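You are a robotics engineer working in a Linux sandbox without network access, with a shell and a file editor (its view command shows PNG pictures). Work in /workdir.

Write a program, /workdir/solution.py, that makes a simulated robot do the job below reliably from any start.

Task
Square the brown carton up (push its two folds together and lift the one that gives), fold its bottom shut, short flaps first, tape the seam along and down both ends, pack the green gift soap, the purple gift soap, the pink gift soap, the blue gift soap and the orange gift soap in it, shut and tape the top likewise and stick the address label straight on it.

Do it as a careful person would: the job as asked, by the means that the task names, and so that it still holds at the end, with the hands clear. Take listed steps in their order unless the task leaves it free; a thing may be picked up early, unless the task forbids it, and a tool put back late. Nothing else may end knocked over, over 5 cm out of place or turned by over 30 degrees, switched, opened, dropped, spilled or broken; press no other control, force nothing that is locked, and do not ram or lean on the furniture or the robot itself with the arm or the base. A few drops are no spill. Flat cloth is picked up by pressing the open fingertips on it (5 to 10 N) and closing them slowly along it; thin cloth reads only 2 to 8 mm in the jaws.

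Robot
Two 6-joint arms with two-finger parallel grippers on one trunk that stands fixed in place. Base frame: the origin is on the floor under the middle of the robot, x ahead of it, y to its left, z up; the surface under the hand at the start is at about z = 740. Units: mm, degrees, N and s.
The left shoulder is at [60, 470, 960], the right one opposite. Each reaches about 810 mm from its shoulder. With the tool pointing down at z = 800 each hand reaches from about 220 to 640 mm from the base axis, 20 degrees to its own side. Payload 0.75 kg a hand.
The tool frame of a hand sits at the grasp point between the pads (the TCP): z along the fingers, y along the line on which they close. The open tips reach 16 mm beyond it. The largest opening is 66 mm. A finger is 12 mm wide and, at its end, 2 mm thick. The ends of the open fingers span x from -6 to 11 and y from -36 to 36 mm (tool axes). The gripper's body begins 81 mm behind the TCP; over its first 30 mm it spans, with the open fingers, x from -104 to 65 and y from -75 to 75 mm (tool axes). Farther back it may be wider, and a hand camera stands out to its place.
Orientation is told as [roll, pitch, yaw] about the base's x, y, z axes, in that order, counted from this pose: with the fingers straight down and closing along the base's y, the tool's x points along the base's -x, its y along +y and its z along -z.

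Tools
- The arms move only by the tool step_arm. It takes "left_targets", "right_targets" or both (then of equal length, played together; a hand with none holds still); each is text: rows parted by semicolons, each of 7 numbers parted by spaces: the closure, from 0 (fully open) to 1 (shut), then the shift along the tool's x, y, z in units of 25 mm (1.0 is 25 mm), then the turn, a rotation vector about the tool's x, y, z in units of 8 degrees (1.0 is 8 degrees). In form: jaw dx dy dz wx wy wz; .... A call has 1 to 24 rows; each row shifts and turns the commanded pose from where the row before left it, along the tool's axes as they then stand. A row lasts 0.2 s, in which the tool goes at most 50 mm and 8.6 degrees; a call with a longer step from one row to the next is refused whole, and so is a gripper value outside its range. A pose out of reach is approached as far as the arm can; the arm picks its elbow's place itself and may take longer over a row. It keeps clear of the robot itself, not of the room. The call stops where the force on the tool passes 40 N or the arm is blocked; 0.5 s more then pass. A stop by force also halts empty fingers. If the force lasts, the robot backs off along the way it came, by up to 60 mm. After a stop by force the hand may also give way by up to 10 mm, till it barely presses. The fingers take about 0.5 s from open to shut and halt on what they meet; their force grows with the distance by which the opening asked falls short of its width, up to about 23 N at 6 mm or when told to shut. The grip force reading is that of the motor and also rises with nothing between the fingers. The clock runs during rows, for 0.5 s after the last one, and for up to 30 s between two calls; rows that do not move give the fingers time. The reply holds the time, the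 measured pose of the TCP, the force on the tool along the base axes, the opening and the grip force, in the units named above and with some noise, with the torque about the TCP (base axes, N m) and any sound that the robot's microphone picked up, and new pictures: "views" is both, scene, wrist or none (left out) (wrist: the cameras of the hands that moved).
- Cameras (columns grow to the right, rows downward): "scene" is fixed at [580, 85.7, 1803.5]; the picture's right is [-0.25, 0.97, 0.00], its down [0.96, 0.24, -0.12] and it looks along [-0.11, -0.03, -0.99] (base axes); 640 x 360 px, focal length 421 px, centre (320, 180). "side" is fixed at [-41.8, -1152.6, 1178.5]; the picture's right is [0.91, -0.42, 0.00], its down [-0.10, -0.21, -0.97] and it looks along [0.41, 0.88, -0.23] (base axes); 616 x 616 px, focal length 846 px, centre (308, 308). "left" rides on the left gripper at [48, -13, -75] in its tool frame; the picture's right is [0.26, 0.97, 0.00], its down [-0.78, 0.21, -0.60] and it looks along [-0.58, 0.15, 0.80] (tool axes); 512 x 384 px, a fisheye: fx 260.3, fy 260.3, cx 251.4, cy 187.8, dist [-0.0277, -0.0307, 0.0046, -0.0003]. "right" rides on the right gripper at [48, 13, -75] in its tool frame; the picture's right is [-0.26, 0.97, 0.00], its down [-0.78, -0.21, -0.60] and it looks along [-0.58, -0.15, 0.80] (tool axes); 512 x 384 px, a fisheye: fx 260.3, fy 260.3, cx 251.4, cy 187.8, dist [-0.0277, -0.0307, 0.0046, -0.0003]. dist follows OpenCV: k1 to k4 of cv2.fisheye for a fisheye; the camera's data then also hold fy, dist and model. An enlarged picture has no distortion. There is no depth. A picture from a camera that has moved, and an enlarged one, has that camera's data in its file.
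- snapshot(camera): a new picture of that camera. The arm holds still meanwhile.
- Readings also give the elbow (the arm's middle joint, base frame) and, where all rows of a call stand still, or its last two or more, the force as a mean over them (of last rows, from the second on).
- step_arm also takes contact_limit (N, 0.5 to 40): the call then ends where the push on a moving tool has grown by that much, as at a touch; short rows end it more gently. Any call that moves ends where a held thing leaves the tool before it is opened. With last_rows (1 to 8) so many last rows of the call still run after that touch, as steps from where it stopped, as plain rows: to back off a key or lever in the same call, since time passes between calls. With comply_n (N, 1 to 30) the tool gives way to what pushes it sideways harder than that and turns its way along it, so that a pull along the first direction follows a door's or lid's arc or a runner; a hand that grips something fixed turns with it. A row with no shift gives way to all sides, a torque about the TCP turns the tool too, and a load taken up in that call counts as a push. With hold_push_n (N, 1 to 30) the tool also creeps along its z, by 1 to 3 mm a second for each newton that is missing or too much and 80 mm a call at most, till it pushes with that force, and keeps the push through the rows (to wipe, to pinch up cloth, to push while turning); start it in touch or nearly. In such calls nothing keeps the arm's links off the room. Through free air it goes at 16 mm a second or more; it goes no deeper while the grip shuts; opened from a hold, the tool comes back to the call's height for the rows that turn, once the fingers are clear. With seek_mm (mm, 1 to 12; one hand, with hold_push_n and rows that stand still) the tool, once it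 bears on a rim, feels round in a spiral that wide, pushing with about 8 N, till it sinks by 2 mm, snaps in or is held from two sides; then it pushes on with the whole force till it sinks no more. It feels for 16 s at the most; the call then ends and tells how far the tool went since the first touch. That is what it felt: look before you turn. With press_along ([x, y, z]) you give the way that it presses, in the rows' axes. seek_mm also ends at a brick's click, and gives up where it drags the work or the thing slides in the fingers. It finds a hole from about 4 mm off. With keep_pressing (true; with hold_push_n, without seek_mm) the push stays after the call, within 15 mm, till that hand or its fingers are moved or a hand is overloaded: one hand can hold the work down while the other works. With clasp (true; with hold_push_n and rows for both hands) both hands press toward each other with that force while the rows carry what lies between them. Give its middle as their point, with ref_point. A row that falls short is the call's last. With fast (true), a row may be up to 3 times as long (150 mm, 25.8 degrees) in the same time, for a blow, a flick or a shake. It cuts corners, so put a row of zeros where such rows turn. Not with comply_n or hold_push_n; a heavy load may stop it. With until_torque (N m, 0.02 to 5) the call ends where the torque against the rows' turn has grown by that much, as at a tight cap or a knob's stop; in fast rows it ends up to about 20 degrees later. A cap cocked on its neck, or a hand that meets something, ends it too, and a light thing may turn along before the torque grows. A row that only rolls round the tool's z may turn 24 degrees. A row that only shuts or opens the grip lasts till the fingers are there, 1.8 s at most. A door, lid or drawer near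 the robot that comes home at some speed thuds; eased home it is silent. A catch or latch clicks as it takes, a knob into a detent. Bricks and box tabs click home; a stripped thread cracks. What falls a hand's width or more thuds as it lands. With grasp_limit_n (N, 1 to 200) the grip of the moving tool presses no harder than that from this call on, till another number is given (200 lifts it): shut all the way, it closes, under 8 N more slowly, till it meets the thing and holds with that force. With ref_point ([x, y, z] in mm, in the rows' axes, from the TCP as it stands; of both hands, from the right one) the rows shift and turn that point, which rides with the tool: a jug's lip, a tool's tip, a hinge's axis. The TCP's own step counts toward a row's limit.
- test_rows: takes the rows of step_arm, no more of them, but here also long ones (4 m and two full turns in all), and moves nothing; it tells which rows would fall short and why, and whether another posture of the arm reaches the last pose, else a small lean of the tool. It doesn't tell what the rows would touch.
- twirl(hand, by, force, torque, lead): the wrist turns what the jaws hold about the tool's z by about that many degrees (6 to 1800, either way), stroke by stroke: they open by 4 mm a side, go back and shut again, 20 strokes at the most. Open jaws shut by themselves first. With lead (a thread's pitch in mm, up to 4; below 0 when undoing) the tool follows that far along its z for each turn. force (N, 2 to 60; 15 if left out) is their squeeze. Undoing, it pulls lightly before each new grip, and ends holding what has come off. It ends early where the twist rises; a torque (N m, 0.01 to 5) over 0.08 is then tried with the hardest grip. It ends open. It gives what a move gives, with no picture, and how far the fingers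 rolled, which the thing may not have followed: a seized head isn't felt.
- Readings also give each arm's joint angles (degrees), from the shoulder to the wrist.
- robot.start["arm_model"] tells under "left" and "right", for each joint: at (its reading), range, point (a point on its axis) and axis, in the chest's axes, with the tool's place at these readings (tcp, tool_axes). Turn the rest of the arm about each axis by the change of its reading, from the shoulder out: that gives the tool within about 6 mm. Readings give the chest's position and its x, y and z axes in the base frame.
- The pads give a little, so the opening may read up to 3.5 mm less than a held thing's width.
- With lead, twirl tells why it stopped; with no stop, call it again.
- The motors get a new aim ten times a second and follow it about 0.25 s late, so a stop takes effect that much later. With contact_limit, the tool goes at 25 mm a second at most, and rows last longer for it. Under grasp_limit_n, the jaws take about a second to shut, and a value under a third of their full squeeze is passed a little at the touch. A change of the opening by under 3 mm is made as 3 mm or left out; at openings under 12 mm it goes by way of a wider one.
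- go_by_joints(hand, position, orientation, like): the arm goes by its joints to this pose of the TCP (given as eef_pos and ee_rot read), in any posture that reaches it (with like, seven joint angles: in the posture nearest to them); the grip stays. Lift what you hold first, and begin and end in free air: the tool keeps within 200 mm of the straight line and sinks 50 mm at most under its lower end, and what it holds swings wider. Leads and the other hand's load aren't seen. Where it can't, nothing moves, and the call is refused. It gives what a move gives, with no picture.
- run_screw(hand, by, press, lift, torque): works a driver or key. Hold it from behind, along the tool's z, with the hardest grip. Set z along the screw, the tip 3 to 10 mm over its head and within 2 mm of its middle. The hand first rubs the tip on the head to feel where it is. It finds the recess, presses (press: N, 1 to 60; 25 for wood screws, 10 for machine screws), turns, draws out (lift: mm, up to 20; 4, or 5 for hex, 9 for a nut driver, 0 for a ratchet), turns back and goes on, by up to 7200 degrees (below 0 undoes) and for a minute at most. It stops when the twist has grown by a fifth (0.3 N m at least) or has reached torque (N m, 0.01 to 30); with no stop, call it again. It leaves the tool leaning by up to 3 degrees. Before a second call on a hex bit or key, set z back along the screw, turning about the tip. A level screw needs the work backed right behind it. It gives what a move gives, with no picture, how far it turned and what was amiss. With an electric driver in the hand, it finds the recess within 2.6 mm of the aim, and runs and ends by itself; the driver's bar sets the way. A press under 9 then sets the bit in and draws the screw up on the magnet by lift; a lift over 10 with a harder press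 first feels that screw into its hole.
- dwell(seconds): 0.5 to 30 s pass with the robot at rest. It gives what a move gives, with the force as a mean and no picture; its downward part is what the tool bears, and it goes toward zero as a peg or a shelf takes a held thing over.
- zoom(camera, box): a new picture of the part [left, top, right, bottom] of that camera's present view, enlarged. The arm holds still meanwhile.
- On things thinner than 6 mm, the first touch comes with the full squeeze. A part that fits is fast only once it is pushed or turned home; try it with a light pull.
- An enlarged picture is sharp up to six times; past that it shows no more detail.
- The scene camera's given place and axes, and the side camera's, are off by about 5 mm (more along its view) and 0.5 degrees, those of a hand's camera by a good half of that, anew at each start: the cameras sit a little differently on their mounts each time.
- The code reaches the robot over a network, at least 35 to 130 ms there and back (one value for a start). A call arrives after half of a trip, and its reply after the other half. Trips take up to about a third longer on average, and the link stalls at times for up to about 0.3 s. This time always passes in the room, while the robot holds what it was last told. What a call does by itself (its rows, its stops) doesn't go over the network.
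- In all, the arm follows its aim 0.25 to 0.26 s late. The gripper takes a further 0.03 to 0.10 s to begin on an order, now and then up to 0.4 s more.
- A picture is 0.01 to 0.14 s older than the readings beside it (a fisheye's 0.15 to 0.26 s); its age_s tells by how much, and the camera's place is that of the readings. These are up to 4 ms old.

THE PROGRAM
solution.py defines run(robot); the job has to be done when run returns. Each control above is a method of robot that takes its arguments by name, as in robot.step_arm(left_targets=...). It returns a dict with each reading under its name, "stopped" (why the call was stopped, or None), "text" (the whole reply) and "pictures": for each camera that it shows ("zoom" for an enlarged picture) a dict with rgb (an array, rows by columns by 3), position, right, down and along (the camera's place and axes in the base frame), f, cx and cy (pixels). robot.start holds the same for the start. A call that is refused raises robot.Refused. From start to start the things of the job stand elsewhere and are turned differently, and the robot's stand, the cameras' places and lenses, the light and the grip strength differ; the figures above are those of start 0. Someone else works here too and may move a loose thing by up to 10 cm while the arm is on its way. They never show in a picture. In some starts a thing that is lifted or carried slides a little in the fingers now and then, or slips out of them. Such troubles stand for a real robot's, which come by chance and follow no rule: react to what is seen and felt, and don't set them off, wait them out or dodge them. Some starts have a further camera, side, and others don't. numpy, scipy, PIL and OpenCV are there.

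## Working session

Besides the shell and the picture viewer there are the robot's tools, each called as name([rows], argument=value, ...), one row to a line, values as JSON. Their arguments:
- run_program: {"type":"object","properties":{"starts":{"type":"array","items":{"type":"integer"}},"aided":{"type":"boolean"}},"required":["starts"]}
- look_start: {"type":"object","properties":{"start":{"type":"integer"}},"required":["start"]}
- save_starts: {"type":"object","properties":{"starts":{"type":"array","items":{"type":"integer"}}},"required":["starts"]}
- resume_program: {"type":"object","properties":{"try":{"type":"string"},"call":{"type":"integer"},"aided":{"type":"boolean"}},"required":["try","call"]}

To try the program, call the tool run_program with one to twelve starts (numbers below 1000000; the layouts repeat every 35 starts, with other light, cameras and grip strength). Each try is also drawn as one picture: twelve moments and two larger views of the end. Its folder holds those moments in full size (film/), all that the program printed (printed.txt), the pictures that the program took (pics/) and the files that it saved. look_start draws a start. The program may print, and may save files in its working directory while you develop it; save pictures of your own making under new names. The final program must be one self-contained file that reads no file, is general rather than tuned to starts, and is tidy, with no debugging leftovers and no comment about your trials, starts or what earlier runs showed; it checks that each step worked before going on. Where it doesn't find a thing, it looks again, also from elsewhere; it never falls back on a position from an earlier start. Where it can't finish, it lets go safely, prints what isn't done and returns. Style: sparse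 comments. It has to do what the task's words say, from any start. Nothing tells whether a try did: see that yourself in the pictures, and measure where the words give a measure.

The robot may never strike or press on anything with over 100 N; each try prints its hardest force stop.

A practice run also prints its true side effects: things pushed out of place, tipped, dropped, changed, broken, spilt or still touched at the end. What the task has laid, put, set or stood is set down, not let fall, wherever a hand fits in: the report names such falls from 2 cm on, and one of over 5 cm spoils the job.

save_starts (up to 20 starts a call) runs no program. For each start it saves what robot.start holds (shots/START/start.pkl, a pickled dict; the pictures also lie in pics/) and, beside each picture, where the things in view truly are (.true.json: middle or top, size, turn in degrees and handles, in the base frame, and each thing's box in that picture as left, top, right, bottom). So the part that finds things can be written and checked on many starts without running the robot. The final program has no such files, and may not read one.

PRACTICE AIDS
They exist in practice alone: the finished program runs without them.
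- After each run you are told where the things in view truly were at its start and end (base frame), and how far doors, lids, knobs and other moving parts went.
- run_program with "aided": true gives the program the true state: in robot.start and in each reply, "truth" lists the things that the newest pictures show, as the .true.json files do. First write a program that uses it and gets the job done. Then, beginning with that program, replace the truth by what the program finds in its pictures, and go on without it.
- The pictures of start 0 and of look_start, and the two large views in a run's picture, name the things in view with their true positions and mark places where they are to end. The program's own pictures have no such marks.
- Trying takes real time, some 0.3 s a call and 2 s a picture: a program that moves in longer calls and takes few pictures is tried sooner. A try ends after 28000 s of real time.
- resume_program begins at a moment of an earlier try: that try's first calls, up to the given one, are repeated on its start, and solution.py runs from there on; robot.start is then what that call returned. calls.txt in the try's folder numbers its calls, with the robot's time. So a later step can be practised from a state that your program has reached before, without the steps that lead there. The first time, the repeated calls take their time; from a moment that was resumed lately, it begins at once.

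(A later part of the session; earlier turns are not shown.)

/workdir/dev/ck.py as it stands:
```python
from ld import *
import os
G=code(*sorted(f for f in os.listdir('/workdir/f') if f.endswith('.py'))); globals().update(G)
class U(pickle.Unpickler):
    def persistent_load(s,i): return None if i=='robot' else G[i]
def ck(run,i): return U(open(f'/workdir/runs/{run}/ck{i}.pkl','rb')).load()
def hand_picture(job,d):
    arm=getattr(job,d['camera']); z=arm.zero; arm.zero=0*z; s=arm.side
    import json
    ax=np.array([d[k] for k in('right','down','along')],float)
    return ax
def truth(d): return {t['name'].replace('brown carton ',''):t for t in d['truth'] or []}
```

```bash
cd /workdir && diff -r bak/126 bak/128 | cut -c1-170 | head -220
```

```text
diff -r bak/126/b_arm.py bak/128/b_arm.py
296c296
<         self.press(-force * UP)
---
>         self.move(To(level(pose.at, max(pose.at[2], self.at[2] - 2)), push=-force * UP), To())
306a307,308
>             if self.load:
>                 self.grip(1)
diff -r bak/126/c_pic.py bak/128/c_pic.py
67c67
<         data = self.rig.call("zoom", camera=arm.name, box=[76, 30, 436, 300])["pictures"]["zoom"]
---
>         data = self.rig.call("zoom", camera=arm.name, box=[56, 0, 456, 300])["pictures"]["zoom"]
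diff -r bak/126/f_gun.py bak/128/f_gun.py
23c23
<              SEAM: (-99, (-22, 1, -1), (-16, 6, -10), (5, 7, 8)),
---
>              SEAM: (-97, (-22, 1, -1), (-16, 6, -10), (5, 7, 8)),
28c28
<         self.snug, self.angles = arm.gap, {}
---
>         self.snug, self.angles, self.aside = arm.gap, {}, {FIRST_END: 0, SEAM: 3, LAST_END: 3}
42c42
<         """Find the gun in the hand; give how far the roller is beside the seam's line."""
---
>         """Find the gun in the hand; tell whether it was seen well enough."""
55c55
<         if score < .22 or not 15 < self.arm.gap < 30:
---
>         if not 15 < self.arm.gap < 30:
57,58c57,59
<         self.believe(state)
<         return abs((self.arm.at - self.box.top) @ self.box.n)
---
>         if score > .22:
>             self.believe(state)
>         return score > .22
68,69c69,70
<         box = self.box
<         at, out = (box.at(face * (LONG + 2), 0, along), face * box.u) if face else (box.at(along, 0, 0), UP)
---
>         box, aside = self.box, self.aside[face]
>         at, out = (box.at(face * (LONG + 2), aside, along), face * box.u) if face else (box.at(along, aside, 0), UP)
102,103c103,110
<             if self.see(face) < 7 and arm.row.push.any():
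<                 return
---
>             self.see(face)
>             if arm.row.push.any():
>                 miss = (arm.at - self.box.top) @ self.box.n
>                 if abs(miss) < 7:
>                     return
>                 self.aside[face] = np.clip(self.aside[face] - miss / 2, -9, 9)
>                 self.lift(face, along)
>                 self.see(face)
107,108c114,116
<             push = most / 2
<             for share in (.75, 1, 1, 1, 1):
---
>             push = 0
>             for _ in range(5):
>                 push = max(push, min(push + most / 3, max(most - 3, 3.5) if face and self.pried() > 7 else most))
111,112d118
<                 if not face or self.pried() < 7:
<                     push = most * share
115c121
<         """Roll along a face, harder each time, until the tape has been heard to unroll that often."""
---
>         """Roll along a face, harder each time, until the tape has been heard to unroll that often in one piece."""
120c126
<             self.sounds.clear()
---
>             start = len(self.sounds)
123c129,130
<             if self.sounds.count("rip") >= rips:
---
>             pieces = " ".join(self.sounds[start:]).split("snap")
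>             if pieces[0 if face == LAST_END else -1].count("rip") >= rips:
126a134,137
>     @property
>     def cuts(self):
>         return self.sounds.count("snap")
> 
138,140c149,150
<         self.see(FIRST_END)
<         if self.state[2] > 10:
<             raise Trouble("the gun hangs by the fingertips")
---
>         if not self.see(FIRST_END) or self.state[2] > 10:
>             raise Trouble("the gun does not sit well in the jaws")
144c154
<                       self.on(SEAM, -99, CLEAR + 4), speed=60)
---
>                       self.on(SEAM, -97, CLEAR + 4), speed=60)
155,156c165
<         arm, pressing = self.arm, self.arm.goal
<         self.sounds.clear()
---
>         arm, pressing, cuts = self.arm, self.arm.goal, self.cuts
158c167
<             if "snap" not in self.sounds:
---
>             if self.cuts == cuts:
diff -r bak/126/g_job.py bak/128/g_job.py
11a12
>         self.inside_without = {}
18c19
<                 ("spread its flaps", self.splay),
---
>                 ("spread its flaps", self.break_in),
42,43c43,44
<         return [box, *rolled, *(box.folded(short, short, long, long) for short, long in (
<             (0, 0), (45, -15), (90, 0), (85, 52), (90, 90)))]
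---
>         return [box, *rolled, *(box.folded(short, short, left, right) for short, left, right in (
>             (0, 0, 0), (50, 0, -25), (90, 0, 0), (85, 50, -25), (85, 52, 52), (90, 90, 90)))]
129c130,131
<             gaps = (-2 * (card.ahead(flat.corners).max() + 3),
---
>             beyond = card.ahead(flat.corners).max()
>             gaps = (-.3 * (beyond + 3), -2 * (beyond - 4),
158a161
>         azimuth = flat.angle + np.interp(flat.at(-22, -121, 0)[0], (308, 330), (24, 0))
162,163c165,166
<             return arm.first_allowed(To(level(flat.at(-22, across, 0), z), aim(flat.angle, dip, 90), 1, push)
<                                      for dip in (41, 43, 44.5, 46, 47, 48, 50, 54, 60))
---
>             return arm.first_allowed(To(level(flat.at(-22, across, 0), z), aim(azimuth, dip, 90), 1, push)
>                                      for dip in (41, 42.5, 44, 45, 46, 47, 48, 50, 54))
165c168
<         arm.travel(*(To(flat.at(-22, across, up), aim(flat.angle, 46, 90), 1) for across, up in ((-115, 150), (-125, 0))))
---
>         arm.travel(*(To(flat.at(-22, across, up), aim(azimuth, 46, 90), 1) for across, up in ((-115, 150), (-125, 0))))
194c197
<             height, pinning = arm.feel(26) - TABLE + 1.5, other.force[2]
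---
>             height = arm.feel(26) - TABLE + 1.5
202c205,206
<         for angle in np.linspace(12, 138, 10):
---
>         pinning, pinned, angles = other.force[2], other.at[2], np.linspace(12, 138, 10)
>         for angle in angles:
204,205c208,210
<             if other.force[2] < pinning - 10:
<                 raise Trouble("the carton has slipped from under the finger")
---
>             if other.force[2] < pinning - 10 or abs(other.at[2] - pinned) > 2.6:
>                 arm.move(*(over(back).pushing(ZERO) for back in angles[angles <= angle][::-1]))
>                 raise Trouble("the carton is caught or has slipped from under the finger")
282c287,288
<         if self.look(box.folded(85, 85, 52, 52), flaps=(0, 0, 25, 25)).flaps[2:].min() < 35:
---
>         outcomes = [box.folded(85, 85, *long) for long in ((52, 52), (52, -12), (-12, 52))]
>         if self.look(*outcomes, flaps=(0, 0, 25, 25)).flaps[2:].min() < 35:
351,352c357
<         if gun.stroke(FIRST_END, -46, -2, 0 if FIRST_END in ends else 2):
<             ends.add(FIRST_END)
---
>         laid, cuts = gun.stroke(FIRST_END, -46, -2, 0 if FIRST_END in ends else 2), gun.cuts
354c359
<         if not gun.stroke(SEAM, -99, 30, 4):
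---
>         if not gun.stroke(SEAM, -97, 30, 4):
355a361,362
>         if laid and gun.cuts == cuts:
>             ends.add(FIRST_END)
360c367
<         gun.stroke(SEAM, 30, 102, 2)
---
>         cuts, laid = gun.cuts, gun.stroke(SEAM, 30, 102, 2)
362c369,370
<         if gun.stroke(LAST_END, -12, -60, 0 if LAST_END in ends else 2):
---
>         whole = laid and gun.cuts == cuts
>         if gun.stroke(LAST_END, -12, -60, 0 if LAST_END in ends else 2) and whole:
diff -r bak/126/h_job.py bak/128/h_job.py
60,61c60,65
<     def splay(self):
<         """Break in the creases of the long flaps, which are too stiff to fold without shifting the carton."""
---
>     def break_in(self):
>         """The long flaps are too stiff at first to be folded without shifting the carton."""
>         self.splay((62, -20, 10), (58, 30, 30), SPLAYED)
> 
>     def splay(self, left, right, outcome):
>         """Take each long flap in a hand and bend it outward through these angles."""
62a67,68
>         angles = {arm: (-now * (abs(now) > 12), *later)
>                   for arm, now, later in zip(self.rig.arms, box.flaps[2:], (left, right))}
65,66c71
<             out = np.interp(stage, range(4), (0, 62, -20, 10) if arm is self.left else (0, 58, 30, 30))
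<             swing = turn(box.u, -arm.side * out)
---
>             swing = turn(box.u, -arm.side * np.interp(stage, range(len(left) + 1), angles[arm]))
81,84c86,89
<         for stage in range(3):
<             bend(stage, stage + 1)
<             self.rig.wait(2 if stage < 2 else .5)
<         self.rig.move({arm: [To(jaw=.45)] * 3 + [pose(arm, 3, 115)] for arm in self.rig.arms})
---
>         for stage in range(1, len(left) + 1):
>             bend(stage - 1, stage)
>             self.rig.wait(2 if stage < len(left) else .5)
>         self.rig.move({arm: [To(jaw=.45)] * 3 + [pose(arm, len(left), 115)] for arm in self.rig.arms})
88c93
<         self.look(box.folded(*SPLAYED), flaps=(8, 8, 20, 20))
---
>         self.look(box.folded(*box.flaps[:2], *outcome), flaps=(8, 8, 20, 20))
92a98,113
>         """After a slip the soap may lie lower, beside its board, or in the carton already."""
>         self.rig.tuck()
>         box, depth = self.carton, 7 if colour in self.inside_without else 2
>         inside = self.eye.close_up(box.top, 300).colours(grid(box.at(0, 0, -50), box.angle, 60, 95, 3))
>         inside = np.log(cv2.blur(inside, (3, 3)) + 10)
>         change = norm(inside - self.inside_without.setdefault(colour, inside), axis=2)
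>         try:
>             self.find_soap(colour)
>         except Trouble:
>             if np.mean(change > .4) < .05:
>                 raise
```

```bash
cd /workdir && grep -n -A8 "def hold_down\|def hold_shut" bak/124/*.py | cut -c1-170; grep -n "brace" bak/124/*.py | cut -c1-170;  sed -n '/def hold_shut/,/def take_gun/p' bak/124/g_job.py
```

```text
bak/124/g_job.py:296:    def hold_shut(self):
bak/124/g_job.py-297-        box, arm = self.carton, self.left
bak/124/g_job.py-298-
bak/124/g_job.py-299-        def pose(up):
bak/124/g_job.py-300-            return To(box.at(92, 0, up), aim(box.angle - 90, 48), 0)
bak/124/g_job.py-301-
bak/124/g_job.py-302-        arm.approach(pose(70), pose(0), back=UP * 20)
bak/124/g_job.py-303-        self.rig.follow({arm: [pose(up) for up in (45, 30, 15, 5)]}, tries=2)
bak/124/g_job.py-304-        arm.move(pose(0).pushing(-18 * UP))
bak/124/g_job.py:274:    def brace(self):
bak/124/g_job.py:337:        box, other, brace = self.carton, self.left, self.brace()
bak/124/g_job.py:345:        other.glide([other.posture(brace.by(box.u * 40 + box.n * 12 + UP * 45), brace)])
bak/124/g_job.py:346:        other.go(brace.by(UP * 20))
bak/124/g_job.py:347:        other.move(brace.pushing(-18 * UP), speed=30)
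bak/124/h_job.py:181:        left.move(self.brace().by(UP * 3).pushing(-3 * UP), self.brace().pushing(-16 * UP), speed=60)
    def hold_shut(self):
        box, arm = self.carton, self.left

        def pose(up):
            return To(box.at(92, 0, up), aim(box.angle - 90, 48), 0)

        arm.approach(pose(70), pose(0), back=UP * 20)
        self.rig.follow({arm: [pose(up) for up in (45, 30, 15, 5)]}, tries=2)
        arm.move(pose(0).pushing(-18 * UP))
        arm.busy = True
        if arm.at[2] > box.top[2] + 14:
            raise Trouble("the flaps do not go down")

    def take_gun(self, gun):
```

```bash
cd /workdir/dev && cat t_pin.py; timeout 300 python3 t_pin.py 2>&1 | cut -c1-200 | tail -30; for s in 99 97 67 69 ; do for r in 124 126 128; do f=../runs/${r}_start$s/log.txt; [ -f $f ] && { echo $f; grep "zero\|look lying\|lift dip" $f | cut -c1-190 | head -9; }; done; done
```

```text
from ck import *
print('dip    '+' '.join('%10d'%d for d in (36,38,41,43,45,47,50)))
for az in (-25,-15,0,8,13,20,26,32,40):
    out=[]
    for dip in (36,38,41,43,45,47,50):
        R=aim(az,dip,90); P=(np.vstack([HAND_OUTLINE,[(36,s*35,-b) for s in (-1,1) for b in range(125,201)]])-TIP)@R.T+vec(0,0,742)
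        low=P[P[:,2]<842]; k=np.argmin(low[:,0]); rail=P[[1,2,16,17]]; rail=P[(np.abs(np.vstack([HAND_OUTLINE,np.zeros((152,3))])[:,1])==75)]
        out.append('%4.0f/%4.0f'%(181-low[k,0],(rail@heading(8)).max()))
    print('az%4d '%az,'  '.join(out))
dip            36         38         41         43         45         47         50
az -25   377/ -10   351/  -6   348/  -1   345/   2   342/   5   339/   9   310/  14
az -15   381/ -16   350/ -12   338/  -7   335/  -3   332/   1   329/   4   314/  10
az   0   376/ -24   366/ -20   349/ -14   339/ -10   330/  -6   322/  -2   312/   4
az   8   379/ -28   369/ -24   352/ -18   343/ -14   334/ -10   325/  -6   314/   0
az  13   379/ -26   369/ -22   353/ -16   343/ -12   334/  -8   326/  -4   315/   2
az  20   377/ -22   367/ -18   351/ -12   342/  -8   334/  -4   326/  -1   315/   5
az  26   372/ -19   363/ -15   348/  -9   339/  -6   331/  -2   323/   2   313/   8
az  32   366/ -15   357/ -12   342/  -6   334/  -3   327/   1   320/   5   309/  10
az  40   354/ -10   346/  -7   333/  -2   326/   1   318/   5   312/   8   303/  13
../runs/124_start99/log.txt
#44 look lying [425  -8   0   2   0   0   0   0] moved [  5 -21   0]  w? b[? ? ? ?] t[? ? ? ?]
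#46 zero [-1.1 -0.4  0.   1.4  1.3  0.6] [ 0.1 -0.1  0.1  1.  -1.5  2.3] bounds 210 -279 185 Thing(middle=array([574. , -83.1, 740. ]), angle=np.float64(8.0)) n 9
#64 look lying [434  22   8   2   0   0   0   0] moved [3 1 0] true-est [-2.7 -5.4 -1.1] w? b[0 0 0 0] t[? 0 ? ?]
#85 look lying [438  20   8   2   0   0   0   0] moved [ 3 -3  0] true-est [-2.1 -5.3 -1.1] w? b[0 0 -0 0] t[? 0 0 ?]
#142 lift dip54 14/4.9 16/4.5/1,0 16/4.5/0,0 16/4.5/-3,-0 20/7.9/17,12 26/14.0/37,11
#152 look lying [446  40  10   9   5   1   1   0] moved [ 9 20  2] true-est [-2.8 -5.4 -0.7] w10 b[1 0 -0 -1] t[? 0 ? ?]
#168 look lying [434  20   7   2   0   0   0   0] moved [ 3 -1 -1] true-est [-2.3 -4.9 -1.1] w? b[1 -1 1 -1] t[-0 0 ? ?]
#179 look lying [439  20   6   2   0   0   0   0] moved [ 5 -1 -1] true-est [-2.8 -6.   0.4] w? b[1 0 -0 -1] t[? 0 0 ?]
#207 lift dip54 12/4.6 14/4.6/-4,1 15/4.6/-6,1 15/4.6/-5,1 20/9.6/15,11 27/15.9/35,12
../runs/126_start99/log.txt
#44 look lying [425  -8   0   2   0   0   0   0] moved [  5 -21   0]  w? b[? ? ? ?] t[? ? ? ?]
#46 zero [-1.  -0.3  0.   1.5  1.3  0.6] [ 0.1 -0.1  0.1  1.  -1.5  2.5] bounds 210 -279 185 Thing(middle=array([574. , -83.3, 740. ]), angle=np.float64(8.0)) n 9
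#64 look lying [436  26   8   2   0   0   0   0] moved [4 0 0] true-est [-2.2 -5.3 -1.1] w? b[0 0 0 0] t[? 0 ? ?]
#110 look lying [439  23   8   2   0   0   0   0] moved [ 4 -3  0] true-est [-2.1 -5.2 -1.1] w? b[0 0 0 0] t[? 0 0 ?]
#172 lift dip46 14/4.5 12/4.4/4,1 10/4.4/4,-1 11/4.5/3,-2 12/4.5/-2,-6 12/4.5/-4,-5 12/4.5/-5,-4 11/4.5/-9,-6 10/4.5/-11,-8 10/4.5/-14,-12 12/4.5/-12,-16
#176 look lying [441  20   8  80   0   0   0   0] moved [ 1 -3  0] true-est [-1.9 -6.   0.2] w? b[-1 0 0 1] t[? 0 ? -0]
../runs/128_start99/log.txt
#44 look lying [425  -9   0   2   0   0   0   0] moved [  5 -21   0]  w? b[? ? ? ?] t[? ? ? ?]
#46 zero [-1.  -0.4 -0.   1.3  1.4  1. ] [ 0.  -0.1  0.1  1.  -1.5  2.5] bounds 210 -279 184 Thing(middle=array([574. , -83.7, 740. ]), angle=np.float64(8.0)) n 9
#63 look lying [442  30   8   2   0   0   0   0] moved [2 5 0] true-est [-2.  -5.  -1.1] w? b[0 0 0 0] t[? -0 ? -0]
#95 look lying [443  29   8   2   0   0   0   0] moved [ 2 -1  0] true-est [-1.7 -4.8 -1.1] w? b[0 0 -0 0] t[? -0 0 ?]
#156 lift dip51 17/5.2 18/5.1/3,1 19/5.1/3,-0 17/5.0/3,-2 18/5.3/6,1 18/5.1/-8,-2 18/5.1/-8,-1 18/5.1/-9,-2 18/5.1/-8,-3 18/5.1/-8,-3 18/5.1/-7,-3
#159 look lying [440  33   8  11   0   0   0   0] moved [-3  4  0] true-est [-2.  -4.9 -0.8] w? b[-0 0 -0 0] t[? -0 0 ?]
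#163 look lying [440  33   8  10   3   1   0   3] moved [0 0 0]  w? b[? ? ? ?] t[? ? ? ?]
#179 look lying [442  25   8   2   0   0   0   0] moved [2 0 0] true-est [-2.4 -4.9 -1.1] w? b[-0 0 0 0] t[-0 -0 ? ?]
#202 look lying [442  25   8   2   0   0   0   0] moved [0 0 0] true-est [-2.4 -5.  -1.1] w? b[-0 0 -0 0] t[? -0 0 ?]
../runs/124_start97/log.txt
#44 look lying [358 -59   1   2   0   0   0   0] moved [-62 -26   1]  w? b[? ? ? ?] t[? ? ? ?]
#46 zero [ 0.4 -0.1 -0.1  0.4 -0.8  3.2] [ 0.7 -0.   0.  -3.1  0.5 -2.5] bounds 210 -329 143 Thing(middle=array([ 572. , -133.7,  740. ]), angle=np.float64(0.0)) n 10
#65 look lying [447 -31   1   2   0   0   0   0] moved [ 1 -2  1] true-est [-1.4  4.1 -1.1] w? b[? 0 ? 0] t[? 0 0 -1]
#85 look lying [451 -31   0   2   0   0   0   0] moved [ 4 -1 -1] true-est [-1.1  3.8 -1.1] w? b[? 0 -0 0] t[? 0 0 -1]
#121 lift dip47 14/7.2 15/7.2/-1,-0 16/7.2/-2,-0 16/7.2/-2,-1 16/7.2/-3,-1 16/7.2/-4,-1 16/7.2/-4,-1 16/7.2/-5,-3 15/7.2/-5,-3 16/7.2/-6,-3 17/7.0/-2,-13
#124 look lying [450 -26   0  92   0   0   0   0] moved [-1  6  0] true-est [-2.3  3.   0.1] w? b[? 0 -0 -0] t[? 0 0 -1]
../runs/126_start97/log.txt
#44 look lying [358 -58   1   2   0   0   0   0] moved [-62 -26   1]  w? b[? ? ? ?] t[? ? ? ?]
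#46 zero [ 0.4 -0.2 -0.1  0.3 -0.8  3.2] [ 0.7 -0.1 -0.  -3.1  0.5 -2.5] bounds 210 -328 143 Thing(middle=array([ 572. , -133.4,  740. ]), angle=np.float64(0.0)) n 10
#66 look lying [449 -31   0   2   0   0   0   0] moved [ 1 -3  0] true-est [-1.3  3.3 -1.1] w? b[? 0 ? 0] t[? 0 0 -1]
#95 look lying [450 -31   0   2   0   0   0   0] moved [2 0 0] true-est [-1.1  3.7 -1.1] w? b[? 0 -0 0] t[? 0 0 -1]
#129 lift dip43 15/7.4 17/7.4/-1,-1 16/7.4/-1,-0 17/7.4/-3,-2 17/7.4/-4,-1 16/7.4/-3,-1 17/7.4/-4,-1 16/7.4/-6,-2 16/7.4/-7,-4 16/7.4/-6,-4 20/7.7/-1,-14
#133 look lying [367 -25  -6  91   0   0   0   0] moved [-83   6  -6] true-est [45.9  1.9 27. ] w? b[? 0 -2 2] t[? 0 0 -1]
../runs/126_start67/log.txt
#45 look lying [392  60   5   2   0   0   0   0] moved [-28  -1   5]  w? b[? ? ? ?] t[? ? ? ?]
#47 zero [ 0.2 -0.2  0.   0.2  0.3 -4.6] [ 1.5  0.1 -0.2 -4.   0.1  2.7] bounds 206 -207 210 Thing(middle=array([554. , -14.3, 740. ]), angle=np.float64(-8.0)) n 10
#64 look lying [443  84  -7   2   0   0   0   0] moved [ 1 -4  1] true-est [ 1.4  2.5 -1.1] w? b[? 0 0 0] t[? 0 0 -1]
#94 look lying [443  84  -7   2   0   0   0   0] moved [0 0 0] true-est [ 1.5  2.2 -1.1] w? b[? 0 -0 0] t[? 0 0 -1]
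#125 lift dip48 13/6.7 14/6.7/-1,1 14/6.7/2,3 14/6.7/0,1 15/6.7/-1,1 14/6.7/-1,1 14/6.7/-2,0 14/6.7/-3,-1 14/6.7/-3,-2 15/6.8/-5,-4 16/6.5/-0,-12
#128 look lying [443  86  -7  91   0   0   0   0] moved [1 3 0] true-est [-0.   1.3  0.1] w? b[? 1 -0 -1] t[? 0 -0 -1]
../runs/124_start69/log.txt
#50 look lying [420  15   9   2   0   0   0   0] moved [  0 -34   9]  w? b[? 0 -0 ?] t[? 0 ? ?]
#52 zero [ 0.4 -0.2 -0.3 -1.8  2.3 -1.4] [ 1.8 -0.1 -0.  -3.6 -0.8 -1.5] bounds 208 -236 215 Thing(middle=array([566. , -58.7, 740. ]), angle=np.float64(9.0)) n 9
#69 look lying [426  53   9   2   0   0   0   0] moved [ 4 -2  0] true-est [ 1.4 -3.4 -1.1] w? b[? 0 0 -1] t[? 0 ? -1]
#89 look lying [431  52   9   2   0   0   0   0] moved [ 5 -1  0] true-est [ 1.5 -3.2 -1.1] w? b[? 0 -0 -1] t[? 0 0 -1]
#137 lift dip53 12/8.3 13/8.3/-2,-1 13/8.3/-2,-1 13/8.3/-3,-1 20/12.2/14,7 26/16.7/35,13
#147 look lying [439 106  13  11   0  -1   2   0] moved [ 8 53  4] true-est [ 2.2 -3.3 -1.6] w11 b[1 0 0 -1] t[? ? ? -1]
#161 look lying [420  54   9   2   0   0   0   0] moved [-2 -2  0] true-est [ 1.8 -3.2 -1.1] w? b[1 -1 1 -1] t[? 0 ? ?]
#170 look lying [426  53   7   2   0   0   0   0] moved [ 7  0 -1] true-est [ 1.8 -3.1 -0.1] w? b[1 0 -0 -1] t[? 0 0 ?]
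#194 lift dip58 13/8.1 15/8.1/-3,-1 15/8.1/-5,-1 14/8.1/-3,1 21/12.5/18,11 26/18.3/39,14
../runs/126_start69/log.txt
#50 look lying [421  15   9   2   0   0   0   0] moved [  1 -34   9]  w? b[? 0 -0 ?] t[? 0 ? ?]
#52 zero [ 0.3 -0.1 -0.2 -1.8  2.3 -1.4] [ 1.8 -0.1 -0.  -3.6 -0.8 -1.8] bounds 208 -236 215 Thing(middle=array([568. , -58.6, 740. ]), angle=np.float64(9.0)) n 9
#69 look lying [425  68   9   2   0   0   0   0] moved [ 3 -1  0] true-est [ 1.2 -3.5 -1.1] w? b[? 0 0 -1] t[? 0 0 -1]
#124 look lying [427  68   9   2   0   0   0   0] moved [2 0 0] true-est [ 1.5 -3.1 -1.1] w? b[? 0 -0 -1] t[? 0 0 -1]
#160 lift dip61 13/7.8 15/7.8/-1,-1 15/8.0/-8,-3 15/8.0/-8,-3 14/8.0/-8,-3 13/8.0/-7,-2 14/8.0/-7,-2 15/8.0/-8,-3 13/8.0/-7,-4 14/8.0/-5,-3 15/8.0/-4,-3
#163 look lying [424  71   8   2   0   0   0   0] moved [-2  3  0] true-est [ 1.6 -3.6 -1.7] w? b[? 0 -0 -1] t[? 0 0 -1]
#167 look lying [424  71   8   3   1   2   0   0] moved [0 0 0]  w? b[? ? ? ?] t[? ? ? ?]
#219 look lying [425  72   8   2   5 -12  -2   8] moved [1 1 0] true-est [ 1.7 -3.5 -1. ] w2 b[1 0 -0 -1] t[? 0 ? ?]
#259 look lying [426  71   8   2   5 -12  -2   8] moved [ 1 -1  0] true-est [ 1.8 -3.6 -1. ] w? b[? 0 -0 -1] t[? 0 0 -1]
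../runs/128_start69/log.txt
#50 look lying [418  17   9   2   0   0   0   0] moved [ -2 -34   9]  w? b[? 0 -0 ?] t[? 0 ? ?]
#52 zero [ 0.4 -0.   0.  -1.9  2.3 -0.7] [ 2.1 -0.2  0.  -3.6 -0.8 -1.5] bounds 206 -235 217 Thing(middle=array([566. , -57.2, 740. ]), angle=np.float64(9.0)) n 10
#72 look lying [419  19   9   3   0   2   2  -1] moved [1 2 0] true-est [ 4.1 -4.1 -1.1] w? b[? 0 0 -0] t[? -0 ? 0]
#87 look lying [429  64   9   2   0   0   0   0] moved [ 3 -5  0] true-est [ 3.9 -4.9 -1.1] w? b[? 0 0 -1] t[? -0 ? -1]
#116 look lying [432  65   9   2   0   0   0   0] moved [2 1 0] true-est [ 3.9 -4.5 -1.1] w? b[? 0 -0 -1] t[? -0 0 -1]
#153 lift dip43 18/6.2 18/6.1/-1,-2 19/6.1/-1,-2 18/6.1/-3,-3 19/6.1/-4,-3 17/6.1/-4,-3 17/6.1/-3,-3 19/6.1/-6,-4 18/6.1/-6,-5 18/6.1/-6,-7 18/5.3/-3,-15
#156 look lying [406  51   6  88   0   0   0   0] moved [-25 -14  -3] true-est [20.8  8.5 28. ] w? b[? 0 -2 -1] t[? -0 1 -1]
```

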